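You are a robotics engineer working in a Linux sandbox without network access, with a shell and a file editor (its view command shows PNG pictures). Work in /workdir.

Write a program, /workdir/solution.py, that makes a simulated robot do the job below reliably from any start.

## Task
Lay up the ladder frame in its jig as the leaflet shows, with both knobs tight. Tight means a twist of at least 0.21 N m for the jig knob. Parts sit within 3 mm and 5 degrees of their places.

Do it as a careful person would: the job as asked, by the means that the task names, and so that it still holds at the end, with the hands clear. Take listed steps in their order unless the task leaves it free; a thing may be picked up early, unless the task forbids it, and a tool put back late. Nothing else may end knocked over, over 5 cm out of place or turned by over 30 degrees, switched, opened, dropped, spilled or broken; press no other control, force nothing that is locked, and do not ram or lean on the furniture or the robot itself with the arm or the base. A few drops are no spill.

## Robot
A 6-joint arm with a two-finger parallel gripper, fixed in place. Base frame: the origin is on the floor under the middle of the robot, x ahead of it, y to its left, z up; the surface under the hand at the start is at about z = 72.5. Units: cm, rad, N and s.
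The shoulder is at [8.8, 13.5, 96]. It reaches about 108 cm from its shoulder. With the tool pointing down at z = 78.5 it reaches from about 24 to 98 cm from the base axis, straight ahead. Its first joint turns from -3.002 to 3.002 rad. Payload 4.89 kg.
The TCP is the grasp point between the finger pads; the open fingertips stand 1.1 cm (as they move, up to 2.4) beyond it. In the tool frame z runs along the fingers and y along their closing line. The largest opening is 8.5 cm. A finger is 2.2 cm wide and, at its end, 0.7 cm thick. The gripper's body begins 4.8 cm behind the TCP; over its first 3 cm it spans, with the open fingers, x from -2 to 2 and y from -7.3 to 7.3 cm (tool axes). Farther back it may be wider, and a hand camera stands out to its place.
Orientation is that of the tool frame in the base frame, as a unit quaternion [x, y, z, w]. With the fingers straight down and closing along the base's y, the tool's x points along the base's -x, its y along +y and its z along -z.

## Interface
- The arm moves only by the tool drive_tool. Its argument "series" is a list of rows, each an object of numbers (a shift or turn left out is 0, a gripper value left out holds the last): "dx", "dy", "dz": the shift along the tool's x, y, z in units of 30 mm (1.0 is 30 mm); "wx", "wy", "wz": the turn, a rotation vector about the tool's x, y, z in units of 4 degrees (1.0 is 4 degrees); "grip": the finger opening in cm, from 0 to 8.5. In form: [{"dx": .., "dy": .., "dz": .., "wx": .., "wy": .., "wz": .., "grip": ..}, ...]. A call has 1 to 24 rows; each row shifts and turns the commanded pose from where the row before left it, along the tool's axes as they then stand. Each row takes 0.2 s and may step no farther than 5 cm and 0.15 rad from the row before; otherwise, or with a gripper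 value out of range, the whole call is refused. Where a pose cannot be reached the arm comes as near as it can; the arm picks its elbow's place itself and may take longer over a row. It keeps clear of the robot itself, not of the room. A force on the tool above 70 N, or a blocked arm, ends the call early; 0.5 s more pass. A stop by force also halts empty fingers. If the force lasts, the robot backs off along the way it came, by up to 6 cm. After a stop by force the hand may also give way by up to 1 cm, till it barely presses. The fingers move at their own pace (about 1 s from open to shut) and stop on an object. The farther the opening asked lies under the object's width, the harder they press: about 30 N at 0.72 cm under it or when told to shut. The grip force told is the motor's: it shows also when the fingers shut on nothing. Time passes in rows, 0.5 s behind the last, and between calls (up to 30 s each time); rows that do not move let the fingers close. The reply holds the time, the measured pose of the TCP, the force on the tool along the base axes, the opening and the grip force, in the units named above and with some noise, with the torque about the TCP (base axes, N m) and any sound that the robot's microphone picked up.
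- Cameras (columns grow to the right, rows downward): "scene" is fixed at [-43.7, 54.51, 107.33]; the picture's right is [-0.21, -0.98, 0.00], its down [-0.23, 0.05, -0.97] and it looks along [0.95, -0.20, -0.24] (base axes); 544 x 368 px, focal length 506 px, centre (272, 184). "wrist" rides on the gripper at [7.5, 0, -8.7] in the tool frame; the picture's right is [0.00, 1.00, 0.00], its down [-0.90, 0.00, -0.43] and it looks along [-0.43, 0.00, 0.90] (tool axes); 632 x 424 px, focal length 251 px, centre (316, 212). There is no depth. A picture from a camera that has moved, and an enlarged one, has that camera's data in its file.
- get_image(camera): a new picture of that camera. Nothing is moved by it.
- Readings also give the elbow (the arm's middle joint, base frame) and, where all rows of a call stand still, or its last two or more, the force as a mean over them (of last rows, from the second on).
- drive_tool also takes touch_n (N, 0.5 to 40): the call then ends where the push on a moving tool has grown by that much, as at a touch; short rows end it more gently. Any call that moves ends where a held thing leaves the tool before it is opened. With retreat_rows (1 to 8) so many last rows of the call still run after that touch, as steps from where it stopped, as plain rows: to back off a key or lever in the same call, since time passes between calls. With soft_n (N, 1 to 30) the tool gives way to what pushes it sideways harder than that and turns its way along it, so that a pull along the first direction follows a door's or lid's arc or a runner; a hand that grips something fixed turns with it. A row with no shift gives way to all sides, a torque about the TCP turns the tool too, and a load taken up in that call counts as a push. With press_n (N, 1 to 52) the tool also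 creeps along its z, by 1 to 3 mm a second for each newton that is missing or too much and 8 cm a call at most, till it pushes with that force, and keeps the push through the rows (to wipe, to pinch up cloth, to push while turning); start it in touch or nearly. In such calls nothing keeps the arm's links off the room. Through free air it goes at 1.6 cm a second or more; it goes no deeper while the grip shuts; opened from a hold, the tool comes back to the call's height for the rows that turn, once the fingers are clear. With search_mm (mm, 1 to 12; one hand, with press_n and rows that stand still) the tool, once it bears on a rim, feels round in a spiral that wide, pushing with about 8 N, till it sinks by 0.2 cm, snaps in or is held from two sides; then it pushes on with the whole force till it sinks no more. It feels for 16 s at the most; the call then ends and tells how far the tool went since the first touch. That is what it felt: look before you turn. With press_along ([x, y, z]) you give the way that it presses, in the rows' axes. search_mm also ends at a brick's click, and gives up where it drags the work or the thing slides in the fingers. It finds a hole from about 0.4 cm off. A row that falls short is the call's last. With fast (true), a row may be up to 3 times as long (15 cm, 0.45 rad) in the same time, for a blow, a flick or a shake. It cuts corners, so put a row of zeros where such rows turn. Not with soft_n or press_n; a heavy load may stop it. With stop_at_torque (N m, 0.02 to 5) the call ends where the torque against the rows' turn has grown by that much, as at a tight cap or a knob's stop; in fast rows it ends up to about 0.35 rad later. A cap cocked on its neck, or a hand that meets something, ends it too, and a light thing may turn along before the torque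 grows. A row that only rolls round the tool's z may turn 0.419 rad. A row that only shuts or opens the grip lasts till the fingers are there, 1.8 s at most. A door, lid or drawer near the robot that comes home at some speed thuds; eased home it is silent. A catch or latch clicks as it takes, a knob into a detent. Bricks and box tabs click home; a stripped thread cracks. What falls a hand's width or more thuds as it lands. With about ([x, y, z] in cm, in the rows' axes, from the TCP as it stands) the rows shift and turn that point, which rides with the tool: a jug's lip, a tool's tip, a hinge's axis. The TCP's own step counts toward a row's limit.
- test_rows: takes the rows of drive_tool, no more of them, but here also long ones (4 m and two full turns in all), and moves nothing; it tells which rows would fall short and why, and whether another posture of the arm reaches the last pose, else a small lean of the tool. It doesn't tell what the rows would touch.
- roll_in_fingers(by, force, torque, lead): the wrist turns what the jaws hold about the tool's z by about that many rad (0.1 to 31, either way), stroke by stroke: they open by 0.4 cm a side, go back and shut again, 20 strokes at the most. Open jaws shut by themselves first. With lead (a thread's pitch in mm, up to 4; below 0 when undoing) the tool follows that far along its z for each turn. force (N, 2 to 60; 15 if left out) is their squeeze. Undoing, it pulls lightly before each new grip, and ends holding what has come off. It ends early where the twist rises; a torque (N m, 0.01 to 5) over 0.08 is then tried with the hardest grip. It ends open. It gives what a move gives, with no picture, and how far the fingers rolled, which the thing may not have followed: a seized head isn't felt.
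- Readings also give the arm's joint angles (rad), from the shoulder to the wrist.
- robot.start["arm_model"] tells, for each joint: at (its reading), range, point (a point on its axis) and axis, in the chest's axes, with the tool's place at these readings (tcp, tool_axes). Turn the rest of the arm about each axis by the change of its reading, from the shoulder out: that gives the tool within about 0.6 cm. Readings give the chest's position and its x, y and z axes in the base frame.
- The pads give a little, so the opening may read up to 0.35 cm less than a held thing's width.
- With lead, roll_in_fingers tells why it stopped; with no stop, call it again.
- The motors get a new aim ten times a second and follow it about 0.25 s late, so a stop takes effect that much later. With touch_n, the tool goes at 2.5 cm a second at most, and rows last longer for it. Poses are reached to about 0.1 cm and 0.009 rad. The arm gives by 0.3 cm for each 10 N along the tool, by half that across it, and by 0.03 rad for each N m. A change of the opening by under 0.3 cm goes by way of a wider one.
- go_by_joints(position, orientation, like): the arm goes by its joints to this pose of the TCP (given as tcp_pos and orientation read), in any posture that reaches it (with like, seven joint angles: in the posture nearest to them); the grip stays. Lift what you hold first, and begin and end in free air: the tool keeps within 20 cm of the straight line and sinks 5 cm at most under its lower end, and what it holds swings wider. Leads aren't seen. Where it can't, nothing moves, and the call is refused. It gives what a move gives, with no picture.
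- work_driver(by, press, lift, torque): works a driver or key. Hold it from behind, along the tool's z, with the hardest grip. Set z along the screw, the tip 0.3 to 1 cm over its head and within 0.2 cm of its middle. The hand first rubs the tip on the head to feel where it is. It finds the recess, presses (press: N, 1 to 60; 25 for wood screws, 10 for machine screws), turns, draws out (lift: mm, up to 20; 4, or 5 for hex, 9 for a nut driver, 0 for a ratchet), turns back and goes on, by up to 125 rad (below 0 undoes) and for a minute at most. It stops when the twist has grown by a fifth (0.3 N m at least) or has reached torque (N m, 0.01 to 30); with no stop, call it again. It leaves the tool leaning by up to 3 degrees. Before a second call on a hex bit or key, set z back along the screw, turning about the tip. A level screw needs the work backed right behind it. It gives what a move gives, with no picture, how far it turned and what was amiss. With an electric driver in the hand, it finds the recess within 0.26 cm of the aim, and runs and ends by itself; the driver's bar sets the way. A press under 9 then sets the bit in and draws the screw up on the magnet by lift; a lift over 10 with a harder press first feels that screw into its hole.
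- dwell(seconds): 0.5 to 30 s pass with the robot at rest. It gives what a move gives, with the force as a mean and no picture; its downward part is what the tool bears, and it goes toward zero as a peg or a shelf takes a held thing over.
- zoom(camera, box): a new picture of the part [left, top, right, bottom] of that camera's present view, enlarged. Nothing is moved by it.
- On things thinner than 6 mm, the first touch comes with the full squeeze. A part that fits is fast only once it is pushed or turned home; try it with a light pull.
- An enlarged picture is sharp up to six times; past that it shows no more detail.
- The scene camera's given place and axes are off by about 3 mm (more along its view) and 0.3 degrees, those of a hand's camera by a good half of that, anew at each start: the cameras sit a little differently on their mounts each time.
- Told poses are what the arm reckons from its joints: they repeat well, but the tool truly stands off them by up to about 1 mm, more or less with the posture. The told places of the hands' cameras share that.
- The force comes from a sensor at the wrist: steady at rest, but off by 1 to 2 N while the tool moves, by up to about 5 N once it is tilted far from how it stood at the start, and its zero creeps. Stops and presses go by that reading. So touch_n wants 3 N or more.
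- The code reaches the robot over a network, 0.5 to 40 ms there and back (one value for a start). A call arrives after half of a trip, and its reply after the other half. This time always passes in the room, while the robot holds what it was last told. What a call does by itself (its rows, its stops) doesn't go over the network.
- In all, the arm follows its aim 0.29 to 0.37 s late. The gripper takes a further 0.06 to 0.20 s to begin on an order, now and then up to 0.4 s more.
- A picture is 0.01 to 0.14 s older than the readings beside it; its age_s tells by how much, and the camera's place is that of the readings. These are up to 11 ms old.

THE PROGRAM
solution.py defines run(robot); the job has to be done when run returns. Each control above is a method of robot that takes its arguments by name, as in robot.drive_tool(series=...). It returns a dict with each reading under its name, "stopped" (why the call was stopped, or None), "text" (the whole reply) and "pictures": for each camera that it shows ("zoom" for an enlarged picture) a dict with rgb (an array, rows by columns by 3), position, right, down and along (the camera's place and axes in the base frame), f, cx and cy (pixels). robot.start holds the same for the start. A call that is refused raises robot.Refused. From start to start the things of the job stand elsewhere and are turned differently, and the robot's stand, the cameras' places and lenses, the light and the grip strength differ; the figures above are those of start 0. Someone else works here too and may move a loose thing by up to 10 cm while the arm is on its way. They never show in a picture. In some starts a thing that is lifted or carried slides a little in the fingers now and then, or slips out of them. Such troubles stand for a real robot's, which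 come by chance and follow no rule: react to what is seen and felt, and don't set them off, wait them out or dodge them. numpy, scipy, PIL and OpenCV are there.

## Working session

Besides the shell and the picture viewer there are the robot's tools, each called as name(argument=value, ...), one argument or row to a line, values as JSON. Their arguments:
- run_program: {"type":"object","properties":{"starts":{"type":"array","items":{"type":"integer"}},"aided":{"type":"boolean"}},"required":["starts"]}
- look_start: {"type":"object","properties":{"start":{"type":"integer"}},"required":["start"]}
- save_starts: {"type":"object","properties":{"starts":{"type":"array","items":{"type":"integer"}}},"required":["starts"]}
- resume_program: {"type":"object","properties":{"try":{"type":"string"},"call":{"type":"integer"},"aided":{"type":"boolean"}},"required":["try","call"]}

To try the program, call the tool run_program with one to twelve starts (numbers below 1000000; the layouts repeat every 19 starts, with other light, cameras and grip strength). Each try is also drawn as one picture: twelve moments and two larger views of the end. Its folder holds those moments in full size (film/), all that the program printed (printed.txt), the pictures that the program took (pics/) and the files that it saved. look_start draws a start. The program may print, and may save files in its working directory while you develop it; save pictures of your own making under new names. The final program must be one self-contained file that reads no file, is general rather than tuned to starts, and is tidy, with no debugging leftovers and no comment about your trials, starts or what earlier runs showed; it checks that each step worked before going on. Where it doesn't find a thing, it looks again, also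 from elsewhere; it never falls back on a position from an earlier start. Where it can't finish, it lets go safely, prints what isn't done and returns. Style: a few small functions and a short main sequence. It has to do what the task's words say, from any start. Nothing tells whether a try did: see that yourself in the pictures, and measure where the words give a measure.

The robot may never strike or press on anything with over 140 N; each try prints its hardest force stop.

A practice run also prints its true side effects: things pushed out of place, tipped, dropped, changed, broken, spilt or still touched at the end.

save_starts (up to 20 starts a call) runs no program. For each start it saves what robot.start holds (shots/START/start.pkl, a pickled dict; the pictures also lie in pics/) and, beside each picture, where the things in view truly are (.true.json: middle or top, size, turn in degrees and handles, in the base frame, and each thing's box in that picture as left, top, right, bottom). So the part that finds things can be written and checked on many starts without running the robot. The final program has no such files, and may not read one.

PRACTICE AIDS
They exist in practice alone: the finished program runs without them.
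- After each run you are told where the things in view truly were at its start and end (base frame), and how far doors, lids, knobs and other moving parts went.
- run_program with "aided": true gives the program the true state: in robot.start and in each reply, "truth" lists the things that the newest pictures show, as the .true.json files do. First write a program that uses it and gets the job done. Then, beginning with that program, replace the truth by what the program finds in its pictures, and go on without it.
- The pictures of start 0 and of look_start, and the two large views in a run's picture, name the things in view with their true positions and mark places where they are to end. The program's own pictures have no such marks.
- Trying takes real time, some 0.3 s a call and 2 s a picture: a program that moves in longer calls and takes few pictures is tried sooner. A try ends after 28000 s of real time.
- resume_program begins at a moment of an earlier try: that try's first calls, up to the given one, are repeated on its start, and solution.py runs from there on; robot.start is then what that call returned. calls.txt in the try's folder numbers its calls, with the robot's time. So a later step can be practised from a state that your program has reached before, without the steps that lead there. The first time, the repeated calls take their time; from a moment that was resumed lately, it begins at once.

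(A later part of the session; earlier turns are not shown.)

run_program(
  starts=[304,308,310,312,313,314,315,318,319,320,321,322],
)

```text
start 304: the program ran to its end; ended at 1196 s after 544 calls; force stops 0; side effects: none; picture: runs/030_start304/film.png
truly, at the start (base frame, cm): jig pin middle [83.7, -10.1, 75.2], turned 90.0 degrees; flanged bush middle [91.9, 19.8, 74.3], turned 36.0 degrees; jig pin middle [40.9, 17.7, 76.4], turned -141.0 degrees; flanged bush middle [79.8, 27.0, 74.3], turned 153.0 degrees; jig pin middle [83.1, -1.6, 75.2], turned -2.0 degrees; flanged bush middle [58.8, 0.9, 73.4], turned 59.0 degrees; jig pin middle [51.2, 8.3, 76.4], turned -49.0 degrees; flanged bush middle [101.5, 11.1, 74.3], turned 18.0 degrees; side rail middle [36.8, 41.7, 73.7], turned 45.0 degrees; slotted end tube middle [19.2, 47.2, 73.7], turned 15.0 degrees; lifting lug middle [77.0, 10.2, 76.2], turned -41.0 degrees; bridge clamp middle [35.5, 23.4, 73.1], turned -47.0 degrees; side rail middle [33.6, 48.1, 73.7], turned 51.0 degrees; slotted end tube middle [29.2, 65.9, 73.7], turned -171.0 degrees; lifting lug middle [79.9, 13.6, 76.2], turned -41.0 degrees; bridge clamp middle [51.6, 8.6, 73.1], turned -63.0 degrees
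truly, at the end (base frame, cm): jig pin middle [69.5, 25.4, 77.0], turned 124.0 degrees; flanged bush middle [50.0, 41.8, 78.1], turned 66.0 degrees; jig pin middle [40.2, 27.7, 77.0], turned -125.0 degrees; flanged bush middle [39.7, 31.5, 78.1], turned -161.0 degrees; jig pin middle [55.9, 11.8, 77.0], turned 13.0 degrees; flanged bush middle [70.1, 21.6, 78.1], turned 82.0 degrees; jig pin middle [53.7, 41.2, 77.0], turned -14.0 degrees; flanged bush middle [59.8, 11.2, 78.1], turned 23.0 degrees; side rail middle [60.0, 31.7, 77.3], turned -45.0 degrees; slotted end tube middle [44.4, 37.0, 77.3], turned 45.0 degrees; lifting lug middle [44.4, 37.0, 79.3], turned 45.0 degrees; bridge clamp middle [49.6, 31.7, 79.2], turned 45.0 degrees; side rail middle [49.7, 21.4, 77.3], turned -45.0 degrees; slotted end tube middle [65.2, 16.1, 77.3], turned -135.0 degrees; lifting lug middle [65.2, 16.0, 79.3], turned 45.0 degrees; bridge clamp middle [60.0, 21.3, 79.2], turned 45.0 degrees
Trying again: the fingers met something by the clamp.
The frame is laid up and clamped.
sim time 1195.8

start 308: the program ran to its end; ended at 1199 s after 519 calls; force stops 0; side effects: none; picture: runs/030_start308/film.png
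truly, at the start (base frame, cm): jig pin middle [73.8, 4.1, 75.2], turned 21.0 degrees; flanged bush middle [41.6, 35.2, 74.3], turned 172.0 degrees; jig pin middle [84.0, 36.3, 75.2], turned -47.0 degrees; flanged bush middle [70.6, 27.2, 74.3], turned 51.0 degrees; jig pin middle [78.3, 35.3, 75.2], turned -11.0 degrees; flanged bush middle [73.9, -2.3, 74.3], turned 112.0 degrees; jig pin middle [58.0, 12.5, 73.5], turned 43.0 degrees; flanged bush middle [52.6, 12.2, 74.3], turned -51.0 degrees; side rail middle [37.9, 57.6, 73.7], turned 40.0 degrees; slotted end tube middle [20.3, 62.7, 73.7], turned -172.0 degrees; lifting lug middle [78.1, 24.4, 76.2], turned -45.0 degrees; bridge clamp middle [33.2, 34.1, 73.1], turned -46.0 degrees; side rail middle [30.3, 59.2, 73.7], turned 45.0 degrees; slotted end tube middle [35.6, 80.8, 73.7], turned -128.0 degrees; lifting lug middle [81.3, 27.6, 76.2], turned -45.0 degrees; bridge clamp middle [50.3, 21.8, 73.1], turned -49.0 degrees
truly, at the end (base frame, cm): jig pin middle [56.0, 25.9, 77.0], turned 36.0 degrees; flanged bush middle [70.1, 35.8, 78.1], turned -176.0 degrees; jig pin middle [53.7, 55.4, 77.0], turned -14.0 degrees; flanged bush middle [49.9, 55.8, 78.1], turned 128.0 degrees; jig pin middle [40.1, 41.8, 77.0], turned 19.0 degrees; flanged bush middle [59.7, 25.4, 78.1], turned 143.0 degrees; jig pin middle [69.5, 39.5, 77.0], turned 94.0 degrees; flanged bush middle [39.6, 45.6, 78.1], turned 9.0 degrees; side rail middle [60.0, 45.8, 77.3], turned -45.0 degrees; slotted end tube middle [44.3, 51.0, 77.3], turned -135.0 degrees; lifting lug middle [44.4, 51.0, 79.3], turned 45.0 degrees; bridge clamp middle [49.6, 45.9, 79.2], turned 45.0 degrees; side rail middle [49.6, 35.5, 77.3], turned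 -45.0 degrees; slotted end tube middle [65.2, 30.3, 77.3], turned -135.0 degrees; lifting lug middle [65.2, 30.3, 79.3], turned 45.0 degrees; bridge clamp middle [60.0, 35.4, 79.2], turned 45.0 degrees
The frame is laid up and clamped.
sim time 1199.3

start 310: the program ran to its end; ended at 1148 s after 540 calls; force stops 0; side effects: none; picture: runs/030_start310/film.png
truly, at the start (base frame, cm): jig pin middle [71.7, 3.5, 75.2], turned 146.0 degrees; flanged bush middle [42.4, 27.5, 74.3], turned -146.0 degrees; jig pin middle [51.1, 12.8, 75.2], turned -70.0 degrees; flanged bush middle [77.7, 41.1, 74.3], turned 133.0 degrees; jig pin middle [74.3, 33.9, 75.2], turned 48.0 degrees; flanged bush middle [29.0, 30.0, 74.3], turned -50.0 degrees; jig pin middle [38.3, 19.2, 75.2], turned 70.0 degrees; flanged bush middle [77.7, 0.9, 74.3], turned 141.0 degrees; side rail middle [28.0, 53.9, 73.7], turned 46.0 degrees; slotted end tube middle [5.5, 67.8, 73.7], turned 92.0 degrees; lifting lug middle [71.1, 24.4, 76.2], turned -45.0 degrees; bridge clamp middle [30.8, 37.1, 73.1], turned -33.0 degrees; side rail middle [28.9, 65.5, 73.7], turned 51.0 degrees; slotted end tube middle [22.5, 78.0, 73.7], turned 94.0 degrees; lifting lug middle [74.2, 27.6, 76.2], turned -45.0 degrees; bridge clamp middle [43.3, 20.6, 73.1], turned -45.0 degrees
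truly, at the end (base frame, cm): jig pin middle [62.4, 39.5, 77.0], turned -169.0 degrees; flanged bush middle [63.0, 35.8, 78.1], turned -131.0 degrees; jig pin middle [48.9, 26.0, 77.0], turned -55.0 degrees; flanged bush middle [42.9, 56.0, 78.1], turned 142.0 degrees; jig pin middle [46.6, 55.3, 77.0], turned 79.0 degrees; flanged bush middle [32.5, 45.6, 78.1], turned -20.0 degrees; jig pin middle [33.1, 41.8, 77.0], turned 99.0 degrees; flanged bush middle [52.7, 25.5, 78.1], turned 171.0 degrees; side rail middle [52.9, 45.9, 77.3], turned -45.0 degrees; slotted end tube middle [58.2, 30.2, 77.3], turned 45.0 degrees; lifting lug middle [37.3, 51.1, 79.3], turned 45.0 degrees; bridge clamp middle [53.0, 35.5, 79.2], turned 45.0 degrees; side rail middle [42.5, 35.5, 77.3], turned -45.0 degrees; slotted end tube middle [37.4, 51.1, 77.3], turned 45.0 degrees; lifting lug middle [58.1, 30.2, 79.3], turned 45.0 degrees; bridge clamp middle [42.5, 46.0, 79.2], turned 45.0 degrees
Trying again: the part slipped out of the fingers.
Trying again: the part slipped out of the fingers.
The frame is laid up and clamped.
sim time 1147.7

start 312: the program ran to its end; ended at 1371 s after 583 calls; force stops 0; side effects: none; picture: runs/030_start312/film.png
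truly, at the start (base frame, cm): jig pin middle [43.2, 31.4, 75.2], turned 86.0 degrees; flanged bush middle [88.1, 19.7, 74.3], turned 166.0 degrees; jig pin middle [58.2, 12.5, 75.2], turned -36.0 degrees; flanged bush middle [71.3, 49.7, 74.4], turned 147.0 degrees; jig pin middle [51.1, 24.6, 76.4], turned -162.0 degrees; flanged bush middle [94.5, 13.6, 74.3], turned 45.0 degrees; jig pin middle [74.2, 31.5, 73.5], turned 118.0 degrees; flanged bush middle [86.4, 39.6, 74.3], turned 92.0 degrees; side rail middle [40.1, 60.1, 73.7], turned 42.0 degrees; slotted end tube middle [20.1, 71.2, 73.7], turned 6.0 degrees; lifting lug middle [81.7, 27.9, 76.2], turned -45.0 degrees; bridge clamp middle [37.2, 38.7, 73.1], turned 113.0 degrees; side rail middle [33.6, 64.7, 73.7], turned 45.0 degrees; slotted end tube middle [39.6, 83.8, 73.7], turned 89.0 degrees; lifting lug middle [84.9, 31.1, 76.2], turned -45.0 degrees; bridge clamp middle [53.3, 21.0, 73.1], turned -48.0 degrees
truly, at the end (base frame, cm): jig pin middle [43.6, 45.3, 77.0], turned 85.0 degrees; flanged bush middle [53.4, 59.5, 78.1], turned -173.0 degrees; jig pin middle [59.5, 29.5, 77.0], turned -23.0 degrees; flanged bush middle [73.6, 39.3, 78.1], turned 82.0 degrees; jig pin middle [57.2, 58.9, 77.0], turned -132.0 degrees; flanged bush middle [63.3, 29.0, 78.1], turned 59.0 degrees; jig pin middle [73.1, 43.0, 77.0], turned 58.0 degrees; flanged bush middle [43.2, 49.1, 78.1], turned 127.0 degrees; side rail middle [63.5, 49.4, 77.3], turned -45.0 degrees; slotted end tube middle [68.8, 33.8, 77.3], turned 45.0 degrees; lifting lug middle [47.9, 54.7, 79.3], turned 45.0 degrees; bridge clamp middle [53.0, 49.4, 79.2], turned 45.0 degrees; side rail middle [53.2, 39.1, 77.3], turned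 -45.0 degrees; slotted end tube middle [48.0, 54.7, 77.3], turned 45.0 degrees; lifting lug middle [68.8, 33.8, 79.3], turned 46.0 degrees; bridge clamp middle [63.6, 39.0, 79.2], turned 45.0 degrees
Trying again: the pin is not where it was.
Trying again: the fingers did not get the end tube.
The frame is laid up and clamped.
sim time 1371.5

start 313: the program ran to its end; ended at 1174 s after 526 calls; force stops 0; side effects: none; picture: runs/030_start313/film.png
truly, at the start (base frame, cm): jig pin middle [54.5, 11.4, 75.2], turned 76.0 degrees; flanged bush middle [54.0, 21.9, 73.4], turned -171.0 degrees; jig pin middle [50.3, 14.8, 75.2], turned -66.0 degrees; flanged bush middle [79.3, 0.4, 74.3], turned -14.0 degrees; jig pin middle [62.5, 19.7, 75.2], turned -159.0 degrees; flanged bush middle [62.5, 5.3, 74.3], turned -66.0 degrees; jig pin middle [67.2, 0.6, 75.2], turned -112.0 degrees; flanged bush middle [77.7, 40.9, 74.3], turned -124.0 degrees; side rail middle [59.7, 60.5, 73.7], turned -45.0 degrees; slotted end tube middle [12.3, 61.5, 73.7], turned -1.0 degrees; lifting lug middle [78.1, 24.4, 76.2], turned -45.0 degrees; bridge clamp middle [23.7, 46.9, 73.1], turned -51.0 degrees; side rail middle [34.7, 66.1, 73.7], turned 41.0 degrees; slotted end tube middle [40.2, 82.6, 73.7], turned -127.0 degrees; lifting lug middle [81.3, 27.6, 76.2], turned -45.0 degrees; bridge clamp middle [50.3, 20.6, 73.1], turned -45.0 degrees
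truly, at the end (base frame, cm): jig pin middle [55.9, 26.0, 77.0], turned 94.0 degrees; flanged bush middle [70.1, 35.8, 78.1], turned 113.0 degrees; jig pin middle [40.1, 41.8, 77.0], turned -33.0 degrees; flanged bush middle [59.7, 25.4, 78.1], turned 15.0 degrees; jig pin middle [53.7, 55.3, 77.0], turned -86.0 degrees; flanged bush middle [50.0, 55.9, 78.1], turned -52.0 degrees; jig pin middle [69.5, 39.5, 77.0], turned -84.0 degrees; flanged bush middle [39.6, 45.6, 78.1], turned -80.0 degrees; side rail middle [60.0, 45.8, 77.3], turned -45.0 degrees; slotted end tube middle [65.2, 30.3, 77.3], turned 45.0 degrees; lifting lug middle [44.4, 51.1, 79.3], turned 46.0 degrees; bridge clamp middle [49.6, 45.9, 79.2], turned -135.0 degrees; side rail middle [49.6, 35.5, 77.3], turned -45.0 degrees; slotted end tube middle [44.4, 51.1, 77.3], turned -135.0 degrees; lifting lug middle [65.2, 30.3, 79.3], turned 46.0 degrees; bridge clamp middle [60.1, 35.5, 79.2], turned -135.0 degrees
The frame is laid up and clamped.
sim time 1173.6

start 314: the program ran to its end; ended at 1395 s after 621 calls; force stops 0; side effects: none; picture: runs/030_start314/film.png
truly, at the start (base frame, cm): jig pin middle [47.7, 26.7, 76.4], turned -86.0 degrees; flanged bush middle [67.8, 51.4, 74.3], turned 119.0 degrees; jig pin middle [61.4, 6.6, 75.2], turned -159.0 degrees; flanged bush middle [81.1, 12.0, 74.3], turned -49.0 degrees; jig pin middle [79.3, -0.8, 75.2], turned 140.0 degrees; flanged bush middle [71.7, 46.3, 74.3], turned -67.0 degrees; jig pin middle [86.3, 30.5, 75.2], turned 47.0 degrees; flanged bush middle [77.5, 34.9, 74.3], turned 148.0 degrees; side rail middle [36.7, 55.2, 73.7], turned 47.0 degrees; slotted end tube middle [22.3,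 59.0, 73.7], turned 45.0 degrees; lifting lug middle [77.2, 22.2, 76.2], turned -48.0 degrees; bridge clamp middle [47.1, 21.1, 73.1], turned -46.0 degrees; side rail middle [37.4, 66.7, 73.7], turned -134.0 degrees; slotted end tube middle [19.5, 67.3, 73.7], turned 1.0 degrees; lifting lug middle [80.6, 25.2, 76.2], turned -48.0 degrees; bridge clamp middle [52.6, 22.3, 73.1], turned -47.0 degrees
truly, at the end (base frame, cm): jig pin middle [69.5, 39.5, 77.0], turned 71.0 degrees; flanged bush middle [39.6, 45.7, 78.1], turned 150.0 degrees; jig pin middle [40.2, 41.8, 77.0], turned -126.0 degrees; flanged bush middle [70.1, 35.8, 78.1], turned 13.0 degrees; jig pin middle [56.0, 25.9, 77.0], turned 165.0 degrees; flanged bush middle [49.9, 55.9, 78.1], turned -102.0 degrees; jig pin middle [53.7, 55.3, 77.0], turned 75.0 degrees; flanged bush middle [59.7, 25.4, 78.1], turned 172.0 degrees; side rail middle [60.0, 45.8, 77.3], turned -45.0 degrees; slotted end tube middle [44.4, 51.1, 77.3], turned 45.0 degrees; lifting lug middle [44.4, 51.1, 79.3], turned 45.0 degrees; bridge clamp middle [49.6, 45.8, 79.2], turned 45.0 degrees; side rail middle [49.7, 35.5, 77.3], turned 135.0 degrees; slotted end tube middle [65.2, 30.2, 77.3], turned 45.0 degrees; lifting lug middle [65.2, 30.2, 79.3], turned 45.0 degrees; bridge clamp middle [60.0, 35.5, 79.2], turned 45.0 degrees
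Trying again: the part slipped out of the fingers.
Trying again: the fingers did not get the pin.
Trying again: the part slipped out of the fingers.
Trying again: the part slipped out of the fingers.
The frame is laid up and clamped.
sim time 1394.8

start 315: the program ran to its end; ended at 1452 s after 653 calls; force stops 0; side effects: none; picture: runs/030_start315/film.png
truly, at the start (base frame, cm): jig pin middle [79.8, 17.7, 75.2], turned 63.0 degrees; flanged bush middle [45.5, 19.8, 74.3], turned 44.0 degrees; jig pin middle [48.2, 27.0, 75.2], turned 83.0 degrees; flanged bush middle [79.1, 39.6, 74.3], turned -68.0 degrees; jig pin middle [38.6, 29.3, 75.2], turned -95.0 degrees; flanged bush middle [67.4, 54.9, 74.3], turned -91.0 degrees; jig pin middle [58.5, 11.2, 75.2], turned -24.0 degrees; flanged bush middle [82.6, 33.4, 74.3], turned -79.0 degrees; side rail middle [22.6, 75.6, 73.7], turned -148.0 degrees; slotted end tube middle [22.3, 60.5, 73.7], turned 27.0 degrees; lifting lug middle [78.1, 24.4, 76.2], turned -45.0 degrees; bridge clamp middle [31.3, 43.3, 73.1], turned 141.0 degrees; side rail middle [42.0, 66.4, 73.7], turned -126.0 degrees; slotted end tube middle [47.7, 83.1, 73.7], turned -136.0 degrees; lifting lug middle [81.3, 27.6, 76.2], turned -45.0 degrees; bridge clamp middle [50.3, 20.6, 73.1], turned -45.0 degrees
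truly, at the end (base frame, cm): jig pin middle [69.5, 39.5, 77.0], turned 77.0 degrees; flanged bush middle [39.6, 45.5, 78.1], turned 82.0 degrees; jig pin middle [53.6, 55.4, 77.0], turned 85.0 degrees; flanged bush middle [59.8, 25.3, 78.1], turned -68.0 degrees; jig pin middle [40.1, 41.8, 77.0], turned -94.0 degrees; flanged bush middle [50.0, 55.9, 78.1], turned -81.0 degrees; jig pin middle [55.9, 26.0, 77.0], turned -10.0 degrees; flanged bush middle [70.1, 35.8, 78.1], turned -65.0 degrees; side rail middle [49.7, 35.4, 77.3], turned 135.0 degrees; slotted end tube middle [44.4, 51.1, 77.3], turned 45.0 degrees; lifting lug middle [65.2, 30.2, 79.3], turned 45.0 degrees; bridge clamp middle [60.0, 35.4, 79.2], turned -135.0 degrees; side rail middle [60.0, 45.8, 77.3], turned 135.0 degrees; slotted end tube middle [65.2, 30.2, 77.3], turned -134.0 degrees; lifting lug middle [44.4, 51.2, 79.3], turned 45.0 degrees; bridge clamp middle [49.6, 45.9, 79.2], turned 45.0 degrees
Trying again: the part slipped out of the fingers.
Trying again: the part slipped out of the fingers.
Trying again: the part slipped out of the fingers.
Trying again: the part slipped out of the fingers.
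The frame is laid up and clamped.
sim time 1451.8

start 318: the program ran to its end; ended at 1083 s after 509 calls; force stops 0; side effects: none; picture: runs/030_start318/film.png
truly, at the start (base frame, cm): jig pin middle [50.2, 12.3, 75.2], turned 9.0 degrees; jig pin middle [36.0, 15.1, 75.2], turned 123.0 degrees; flanged bush middle [61.9, -8.6, 74.3], turned 41.0 degrees; jig pin middle [86.4, -3.3, 75.2], turned -20.0 degrees; flanged bush middle [81.6, -0.3, 74.3], turned 134.0 degrees; jig pin middle [50.1, 6.4, 75.2], turned 58.0 degrees; flanged bush middle [73.3, 28.4, 74.3], turned 18.0 degrees; side rail middle [33.2, 45.3, 73.7], turned 45.0 degrees; slotted end tube middle [18.7, 59.6, 73.7], turned -122.0 degrees; lifting lug middle [70.9, 13.5, 76.2], turned -46.0 degrees; bridge clamp middle [22.5, 28.8, 73.1], turned -43.0 degrees; side rail middle [30.8, 51.6, 73.7], turned 45.0 degrees; slotted end tube middle [11.8, 52.8, 73.7], turned 135.0 degrees; lifting lug middle [74.2, 16.6, 76.2], turned -46.0 degrees; bridge clamp middle [42.6, 14.9, 73.1], turned 102.0 degrees; plain middle tube middle [74.3, -14.2, 73.7], turned -23.0 degrees
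truly, at the end (base frame, cm): jig pin middle [50.1, 44.7, 77.0], turned -7.0 degrees; flanged bush middle [46.4, 45.3, 78.1], turned 84.0 degrees; jig pin middle [36.6, 31.2, 77.0], turned 155.0 degrees; flanged bush middle [56.3, 14.8, 78.1], turned 68.0 degrees; jig pin middle [66.0, 28.9, 77.0], turned 11.0 degrees; flanged bush middle [66.5, 25.2, 78.1], turned -141.0 degrees; jig pin middle [52.4, 15.3, 77.0], turned 76.0 degrees; flanged bush middle [36.0, 34.9, 78.1], turned 37.0 degrees; side rail middle [56.5, 35.2, 77.3], turned -45.0 degrees; slotted end tube middle [40.9, 40.5, 77.3], turned -135.0 degrees; lifting lug middle [40.9, 40.5, 79.3], turned 45.0 degrees; bridge clamp middle [56.5, 24.8, 79.2], turned 45.0 degrees; side rail middle [46.1, 24.9, 77.3], turned -45.0 degrees; slotted end tube middle [61.7, 19.7, 77.3], turned 45.0 degrees; lifting lug middle [61.7, 19.7, 79.3], turned 45.0 degrees; bridge clamp middle [46.1, 35.3, 79.2], turned -135.0 degrees
The frame is laid up and clamped.
sim time 1083.5

start 319: the program ran to its end; ended at 1085 s after 341 calls; force stops 0; side effects: none; picture: runs/030_start319/film.png
truly, at the start (base frame, cm): jig pin middle [61.5, 19.1, 75.2], turned 101.0 degrees; flanged bush middle [50.1, 2.2, 73.4], turned -65.0 degrees; jig pin middle [82.9, 5.7, 75.2], turned -47.0 degrees; flanged bush middle [81.6, 18.9, 74.3], turned -31.0 degrees; jig pin middle [73.6, 29.2, 75.2], turned -110.0 degrees; flanged bush middle [83.4, 13.9, 74.3], turned -75.0 degrees; jig pin middle [87.8, 20.2, 75.2], turned 57.0 degrees; flanged bush middle [60.2, 41.8, 74.3], turned 114.0 degrees; side rail middle [29.2, 46.8, 73.7], turned 43.0 degrees; slotted end tube middle [21.8, 57.7,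 73.7], turned -126.0 degrees; lifting lug middle [69.9, 16.3, 76.2], turned -45.0 degrees; bridge clamp middle [28.8, 25.9, 73.1], turned 147.0 degrees; side rail middle [25.5, 53.0, 73.7], turned 45.0 degrees; slotted end tube middle [28.5, 72.6, 73.7], turned -154.0 degrees; lifting lug middle [73.1, 19.5, 76.2], turned -45.0 degrees; bridge clamp middle [44.5, 12.8, 73.1], turned -60.0 degrees
truly, at the end (base frame, cm): jig pin middle [33.0, 34.8, 77.0], turned 177.0 degrees; flanged bush middle [50.1, 2.2, 73.4], turned -65.0 degrees; jig pin middle [48.9, 18.9, 77.0], turned -48.0 degrees; flanged bush middle [81.6, 18.9, 74.3], turned -31.0 degrees; jig pin middle [46.6, 48.3, 77.0], turned -79.0 degrees; flanged bush middle [83.4, 13.9, 74.3], turned -75.0 degrees; jig pin middle [62.4, 32.4, 77.0], turned 74.0 degrees; flanged bush middle [60.2, 41.8, 74.3], turned 114.0 degrees; side rail middle [29.9, 46.0, 73.7], turned 39.0 degrees; slotted end tube middle [21.8, 57.7, 73.7], turned -126.0 degrees; lifting lug middle [69.9, 16.3, 76.2], turned -45.0 degrees; bridge clamp middle [28.8, 25.9, 73.1], turned 147.0 degrees; side rail middle [53.0, 38.7, 77.3], turned -45.0 degrees; slotted end tube middle [28.5, 72.6, 73.7], turned -154.0 degrees; lifting lug middle [73.1, 19.5, 76.2], turned -45.0 degrees; bridge clamp middle [44.5, 12.8, 73.1], turned -60.0 degrees
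Trying again: the part slipped out of the fingers.
Trying again: no part for the next seat can be taken.
Trying again: no part for the next seat can be taken.
Trying again: no part for the next seat can be taken.
Trying again: no part for the next seat can be taken.
Trying again: no part for the next seat can be taken.
Trying again: no part for the next seat can be taken.
Trying again: no part for the next seat can be taken.
Trying again: no part for the next seat can be taken.
Trying again: no part for the next seat can be taken.
Trying again: no part for the next seat can be taken.
Trying again: no part for the next seat can be taken.
Trying again: no part for the next seat can be taken.
Trying again: no part for the next seat can be taken.
Trying again: no part for the next seat can be taken.
Trying again: no part for the next seat can be taken.
Trying again: no part for the next seat can be taken.
Stopped: a rail could not be seated.
Not done: rail, end tube, end tube, cross tube, bush, bush, bush, bush, lug, lug, clamp, clamp, knob, knob.
sim time 1085.4

start 320: the program ran to its end; ended at 1087 s after 513 calls; force stops 0; side effects: none; picture: runs/030_start320/film.png
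truly, at the start (base frame, cm): jig pin middle [58.1, 12.4, 76.4], turned 23.0 degrees; flanged bush middle [49.0, 15.2, 74.3], turned 48.0 degrees; jig pin middle [91.0, 7.1, 75.2], turned -7.0 degrees; flanged bush middle [75.0, 45.7, 74.3], turned -130.0 degrees; jig pin middle [44.3, 30.0, 76.4], turned -39.0 degrees; flanged bush middle [57.0, 19.9, 74.3], turned -99.0 degrees; jig pin middle [83.4, 0.8, 75.2], turned 117.0 degrees; flanged bush middle [61.0, 6.1, 74.3], turned -87.0 degrees; side rail middle [43.5, 54.4, 73.7], turned 39.0 degrees; slotted end tube middle [24.5, 65.0, 73.7], turned -60.0 degrees; lifting lug middle [81.7, 20.9, 76.2], turned -45.0 degrees; bridge clamp middle [40.8, 31.8, 73.1], turned -29.0 degrees; side rail middle [39.6, 60.4, 73.7], turned 43.0 degrees; slotted end tube middle [39.6, 77.6, 73.7], turned 137.0 degrees; lifting lug middle [84.9, 24.0, 76.2], turned -45.0 degrees; bridge clamp middle [53.9, 17.1, 73.1], turned -45.0 degrees
truly, at the end (base frame, cm): jig pin middle [57.2, 51.8, 77.0], turned 54.0 degrees; flanged bush middle [43.1, 42.0, 78.1], turned 108.0 degrees; jig pin middle [73.1, 36.0, 77.0], turned 7.0 degrees; flanged bush middle [53.6, 52.4, 78.1], turned -127.0 degrees; jig pin middle [43.6, 38.3, 77.0], turned -25.0 degrees; flanged bush middle [73.7, 32.2, 78.1], turned -83.0 degrees; jig pin middle [59.5, 22.4, 77.0], turned 135.0 degrees; flanged bush middle [63.4, 21.8, 78.1], turned -71.0 degrees; side rail middle [63.6, 42.3, 77.3], turned -45.0 degrees; slotted end tube middle [48.0, 47.5, 77.3], turned -135.0 degrees; lifting lug middle [48.0, 47.6, 79.3], turned 45.0 degrees; bridge clamp middle [63.6, 31.9, 79.2], turned 45.0 degrees; side rail middle [53.2, 31.9, 77.3], turned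 -45.0 degrees; slotted end tube middle [68.9, 26.8, 77.3], turned 45.0 degrees; lifting lug middle [68.9, 26.8, 79.3], turned 45.0 degrees; bridge clamp middle [53.2, 42.3, 79.2], turned 45.0 degrees
The frame is laid up and clamped.
sim time 1086.8

start 321: the program ran to its end; ended at 1291 s after 586 calls; force stops 0; side effects: none; picture: runs/030_start321/film.png
truly, at the start (base frame, cm): jig pin middle [78.1, 29.0, 75.2], turned -85.0 degrees; flanged bush middle [95.5, 37.0, 74.3], turned 91.0 degrees; jig pin middle [86.0, -3.1, 75.2], turned 132.0 degrees; flanged bush middle [83.1, 29.9, 75.0], turned -104.0 degrees; jig pin middle [98.0, 17.1, 75.2], turned -139.0 degrees; flanged bush middle [97.8, 28.6, 74.3], turned -75.0 degrees; jig pin middle [52.0, 22.6, 75.2], turned 71.0 degrees; flanged bush middle [96.1, 22.5, 74.3], turned -60.0 degrees; side rail middle [39.1, 50.6, 73.7], turned 45.0 degrees; slotted end tube middle [17.9, 58.4, 73.7], turned -122.0 degrees; lifting lug middle [81.7, 20.9, 76.2], turned -45.0 degrees; bridge clamp middle [39.6, 33.0, 73.1], turned -47.0 degrees; side rail middle [37.3, 62.9, 73.7], turned 40.0 degrees; slotted end tube middle [32.5, 76.1, 73.7], turned 27.0 degrees; lifting lug middle [84.9, 24.0, 76.2], turned -45.0 degrees; bridge clamp middle [53.6, 13.0, 73.1], turned 144.0 degrees
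truly, at the end (base frame, cm): jig pin middle [57.2, 51.8, 77.0], turned -56.0 degrees; flanged bush middle [73.7, 32.2, 78.1], turned 142.0 degrees; jig pin middle [59.5, 22.4, 77.0], turned 159.0 degrees; flanged bush middle [43.1, 42.0, 78.1], turned 18.0 degrees; jig pin middle [73.0, 36.0, 77.0], turned -122.0 degrees; flanged bush middle [63.3, 21.9, 78.1], turned -76.0 degrees; jig pin middle [43.6, 38.3, 77.0], turned 74.0 degrees; flanged bush middle [53.6, 52.4, 78.1], turned -54.0 degrees; side rail middle [63.6, 42.3, 77.3], turned -45.0 degrees; slotted end tube middle [48.0, 47.6, 77.3], turned -135.0 degrees; lifting lug middle [48.0, 47.5, 79.3], turned 45.0 degrees; bridge clamp middle [63.5, 31.8, 79.2], turned 45.0 degrees; side rail middle [53.2, 31.9, 77.3], turned -45.0 degrees; slotted end tube middle [68.8, 26.7, 77.3], turned 45.0 degrees; lifting lug middle [68.8, 26.7, 79.3], turned 45.0 degrees; bridge clamp middle [53.1, 42.3, 79.2], turned -135.0 degrees
Trying again: the fingers did not get the end tube.
Trying again: the bush does not go in.
The frame is laid up and clamped.
sim time 1291.2

start 322: the program ran to its end; ended at 1067 s after 516 calls; force stops 0; side effects: none; picture: runs/030_start322/film.png
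truly, at the start (base frame, cm): jig pin middle [68.4, -0.3, 75.2], turned -168.0 degrees; flanged bush middle [103.8, 25.1, 74.3], turned -50.0 degrees; jig pin middle [56.3, 12.1, 76.4], turned -33.0 degrees; flanged bush middle [79.3, 20.4, 74.3], turned -21.0 degrees; jig pin middle [73.3, 15.1, 75.2], turned 145.0 degrees; flanged bush middle [80.3, -4.4, 74.3], turned 28.0 degrees; jig pin middle [79.1, 35.7, 75.2], turned 136.0 degrees; flanged bush middle [84.0, 1.7, 74.3], turned 97.0 degrees; side rail middle [42.1, 48.0, 73.7], turned 43.0 degrees; slotted end tube middle [25.7, 51.9, 73.7], turned 16.0 degrees; lifting lug middle [86.5, 16.7, 76.2], turned -48.0 degrees; bridge clamp middle [41.4, 29.3, 73.1], turned -55.0 degrees; side rail middle [43.9, 58.2, 73.7], turned 49.0 degrees; slotted end tube middle [37.5, 70.7, 73.7], turned -151.0 degrees; lifting lug middle [89.9, 19.7, 76.2], turned -48.0 degrees; bridge clamp middle [55.7, 13.8, 73.1], turned 131.0 degrees
truly, at the end (base frame, cm): jig pin middle [76.6, 32.5, 77.0], turned -139.0 degrees; flanged bush middle [77.2, 28.7, 78.1], turned -96.0 degrees; jig pin middle [47.1, 34.8, 77.0], turned -11.0 degrees; flanged bush middle [46.5, 38.6, 78.1], turned 83.0 degrees; jig pin middle [63.0, 18.9, 77.0], turned 146.0 degrees; flanged bush middle [66.8, 18.4, 78.1], turned 43.0 degrees; jig pin middle [60.7, 48.3, 77.0], turned 135.0 degrees; flanged bush middle [57.0, 48.9, 78.1], turned 142.0 degrees; side rail middle [56.7, 28.5, 77.3], turned -45.0 degrees; slotted end tube middle [51.5, 44.1, 77.3], turned 45.0 degrees; lifting lug middle [51.5, 44.1, 79.3], turned 45.0 degrees; bridge clamp middle [56.7, 38.9, 79.2], turned 45.0 degrees; side rail middle [67.0, 38.8, 77.3], turned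 -45.0 degrees; slotted end tube middle [72.3, 23.1, 77.3], turned -135.0 degrees; lifting lug middle [72.3, 23.1, 79.3], turned 45.0 degrees; bridge clamp middle [67.2, 28.3, 79.2], turned -135.0 degrees
The frame is laid up and clamped.
sim time 1067.3
```

```bash
cd /workdir; awk '$1>=190 && $1<=400' runs/030_start319/log.txt | cut -c1-200; echo; grep -A12 "does not go in" runs/030_start321/log.txt | cut -c1-200; grep -B26 "does not go in" runs/030_start321/log.txt | cut -c1-220
```

```text
 190 down [0.01 0.01 0.07] [-0.4, 0.4, -0.1] [-0.06, 0.05, 0.01]
 195 PLACED pin 0.83 0.21 [-0.02  0.    0.06  0.   -0.   -0.  ]
 199 seen pin 0.61 [-0.03 -0.05 -0.    0.   -0.   -0.  ] grasp 0.05 2.0 [37.79 18.93  2.48 -1.17  2.91  0.  ]
 206 grip 1.96 26.7 [ 0.02  0.    0.04  0.   -0.    0.01] [-0.1, 0.7, 0.4] [-0.09, 0.02, 0.01]
 212 in hand 0.69 0.71 [-0.04 -0.   -0.02 -0.    0.    0.  ] 1.96 [0.1, 0.2, -1.4] [-0.01, 0.03, -0.01]
 212 host 0.89 [-0.06 -0.   -0.02]
 214 in hand 0.69 0.71 [ 0.   -0.02  0.   -0.    0.   -0.  ] 1.96 [0.0, 0.4, -0.8] [-0.06, 0.02, -0.02]
 214 host 0.87 [-0.04 -0.02 -0.03]
 218 down [ 0.02  0.   -0.04] [-0.3, 0.3, 0.3] [-0.04, -0.01, 0.0]
 223 PLACED pin 0.73 0.15 [-0.02 -0.04  0.    0.   -0.    0.  ]
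 229 seen rail 0.88 [-0.04 -0.   -0.    0.   -0.    0.  ] grasp 0.38 2.5 [-29.46  -2.01   0.26   2.22  -2.22   0.  ]
 237 grip 2.52 26.7 [-0.04 -0.03 -0.1  -0.   -0.   -0.  ] [-0.7, -0.2, 0.7] [0.06, -0.09, 0.1]
 242 TROUBLE the part slipped out of the fingers 0.0 [39.96 45.36 86.1 ]  | stopped in row 14: the held thing left the tool; the commanded pose is now the measured one
 252 forget leaflet 0.25
 252 forget rail 0.41
 252 match leaflet 0.9 [-9.26 23.25 -3.6   0.   -0.   -0.08]
 252 match rail 0.9 [-21.4   -3.86  -3.62  -0.    -0.     1.47]
 252 match rail 0.72 [-14.78   7.59  -0.01   0.    -0.    -1.57]
 279   close 0.75 [-14.79   7.59   0.02  -0.     0.    -1.57] [ 0.   -0.01  1.  ]
 279 match rail 0.49 [-21.26  -2.42  -1.12  -0.    -0.     1.47]
 304   close 0.28 [-21.13  -3.04  -1.17   0.02   0.01   1.53] [0.01 0.02 1.  ]
 304 match rail 0.45 [-20.18  -2.91   2.53   1.26   1.13   1.13]
 329   close 0.38 [-20.28  -1.9    2.81   1.34   1.24   1.04] [-0.03  0.99 -0.13]
 329 match rail 0.35 [-14.3    3.06   2.49   0.    -0.    -1.56]
 355   close 0.67 [-13.54   5.24   1.41   1.21  -1.21  -1.21] [0. 1. 0.]

 656 TROUBLE the bush does not go in 1.92 [74.27 31.71 84.38] 
 672 parked [-27.     0.    -1.16   0.    -0.     1.05] [-0.01  0.   -0.23] [-0.9, 2.6, -0.4]
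 683 forget bush 0.26
 683 match bush 0.59 [-28.98  -0.06  -2.53   2.     0.03  -2.4 ]
 696   close 0.81 [-28.98  -0.04  -2.67   2.     0.03  -2.4 ] [-0.98 -0.    0.18]
 723 seen bush 0.76 [-0.   -0.04 -0.01  0.    0.   -0.  ] grasp 1.83 2.08 [-31.08  -0.1   -0.55  -0.03   2.69   0.01]
 730 grip 1.97 32.0 [-0.07  0.09 -0.02 -0.   -0.   -0.  ] [-0.9, -1.0, -0.4] [0.11, -0.17, 0.09]
 739 in hand 0.81 0.81 [-0.02 -0.03 -0.01 -0.   -0.01 -0.  ] 1.97 [-1.6, 4.4, -1.0] [-0.36, -0.16, 0.11]
 739 host 0.88 [0.15 0.02 0.02]
 740 in hand 0.83 0.83 [ 0.03  0.01  0.01  0.   -0.01  0.  ] 1.97 [-1.4, 4.3, -1.1] [-0.34, -0.15, 0.12]
 740 host 0.87 [0.14 0.03 0.01]
 744 down [ 0.04 -0.02 -0.02] [-1.1, 4.1, -0.4] [-0.3, -0.12, 0.13]
 750 PLACED bush 0.87 0.77 [ 0.04  0.14 -0.18 -0.   -0.    0.  ]
 531 in hand 0.79 0.79 [ 0.03 -0.04  0.01 -0.   -0.    0.  ] 2.08 [0.2, 0.1, -1.3] [-0.02, -0.02, -0.01]
 531 host 0.92 [-0.05 -0.02 -0.06]
 532 in hand 0.8 0.8 [ 0.01  0.01 -0.   -0.   -0.    0.  ] 2.08 [-0.1, 0.4, -1.4] [-0.07, -0.07, -0.02]
 532 host 0.9 [-0.06 -0.02 -0.07]
 536 down [ 0.02 -0.03  0.21] [-0.4, 0.1, -0.4] [-0.02, -0.15, -0.01]
 542 PLACED bush 0.85 0.1 [ 0.02 -0.02  0.02  0.   -0.   -0.  ]
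 554 seen bush 0.8 [ 0.08 -0.04 -0.    0.    0.   -0.01] grasp 1.67 2.08 [26.87 25.23  1.42 -1.14 -2.   -0.55]
 561 grip 1.92 32.1 [ 0.01 -0.07  0.02 -0.   -0.    0.  ] [-0.7, 3.3, -0.8] [-0.24, -0.14, -0.14]
 568 in hand 0.8 0.84 [-0.51 -0.07  0.33 -0.01  0.28 -0.01] 1.92 [-1.0, 3.6, -1.1] [-0.3, -0.1, 0.23]
 568 host 0.84 [ 0.15  0.05 -0.  ]
 570 in hand 0.84 0.84 [ 0.02  0.03  0.01  0.   -0.    0.  ] 1.92 [-1.0, 2.3, -0.3] [-0.3, -0.16, 0.09]
 570 host 0.92 [0.13 0.08 0.01]
 572 down [-0.01 -0.03  2.11] [-0.6, 2.9, 0.6] [-0.24, -0.06, 0.12]
 590 searched [ 0.03 -0.23  2.09] [-1.1, 5.5, 8.7] 
 592 in hand 0.84 0.84 [ 0.01 -0.    0.   -0.   -0.   -0.  ] 1.92 [-1.2, 2.3, -0.9] [-0.25, -0.15, 0.07]
 592 host 0.89 [0.13 0.09 0.01]
 594 down [-0.01  0.    2.08] [-0.7, 3.2, 0.8] [-0.26, -0.11, 0.13]
 612 searched [-0.15 -0.11  2.05] [-1.2, 3.5, 6.1] 
 613 in hand 0.84 0.84 [ 0.01  0.    0.    0.   -0.    0.  ] 1.92 [-1.3, 2.4, -0.7] [-0.29, -0.17, 0.08]
 613 host 0.91 [0.11 0.07 0.  ]
 616 down [-0.01 -0.03  2.08] [-0.7, 3.1, 0.7] [-0.27, -0.11, 0.13]
 633 searched [-0.13  0.15  1.97] [-1.0, 3.5, 6.4] 
 635 in hand 0.82 0.82 [-0.02  0.   -0.01  0.    0.    0.  ] 1.92 [-0.7, 2.7, -1.2] [-0.28, -0.06, 0.12]
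 635 host 0.9 [0.16 0.04 0.01]
 638 down [-0.    0.02  2.07] [-0.4, 2.8, 0.8] [-0.32, -0.16, 0.13]
 655 searched [-0.01  0.15  1.96] [-1.0, 4.9, 6.5] 
 656 TROUBLE the bush does not go in 1.92 [74.27 31.71 84.38] 
```

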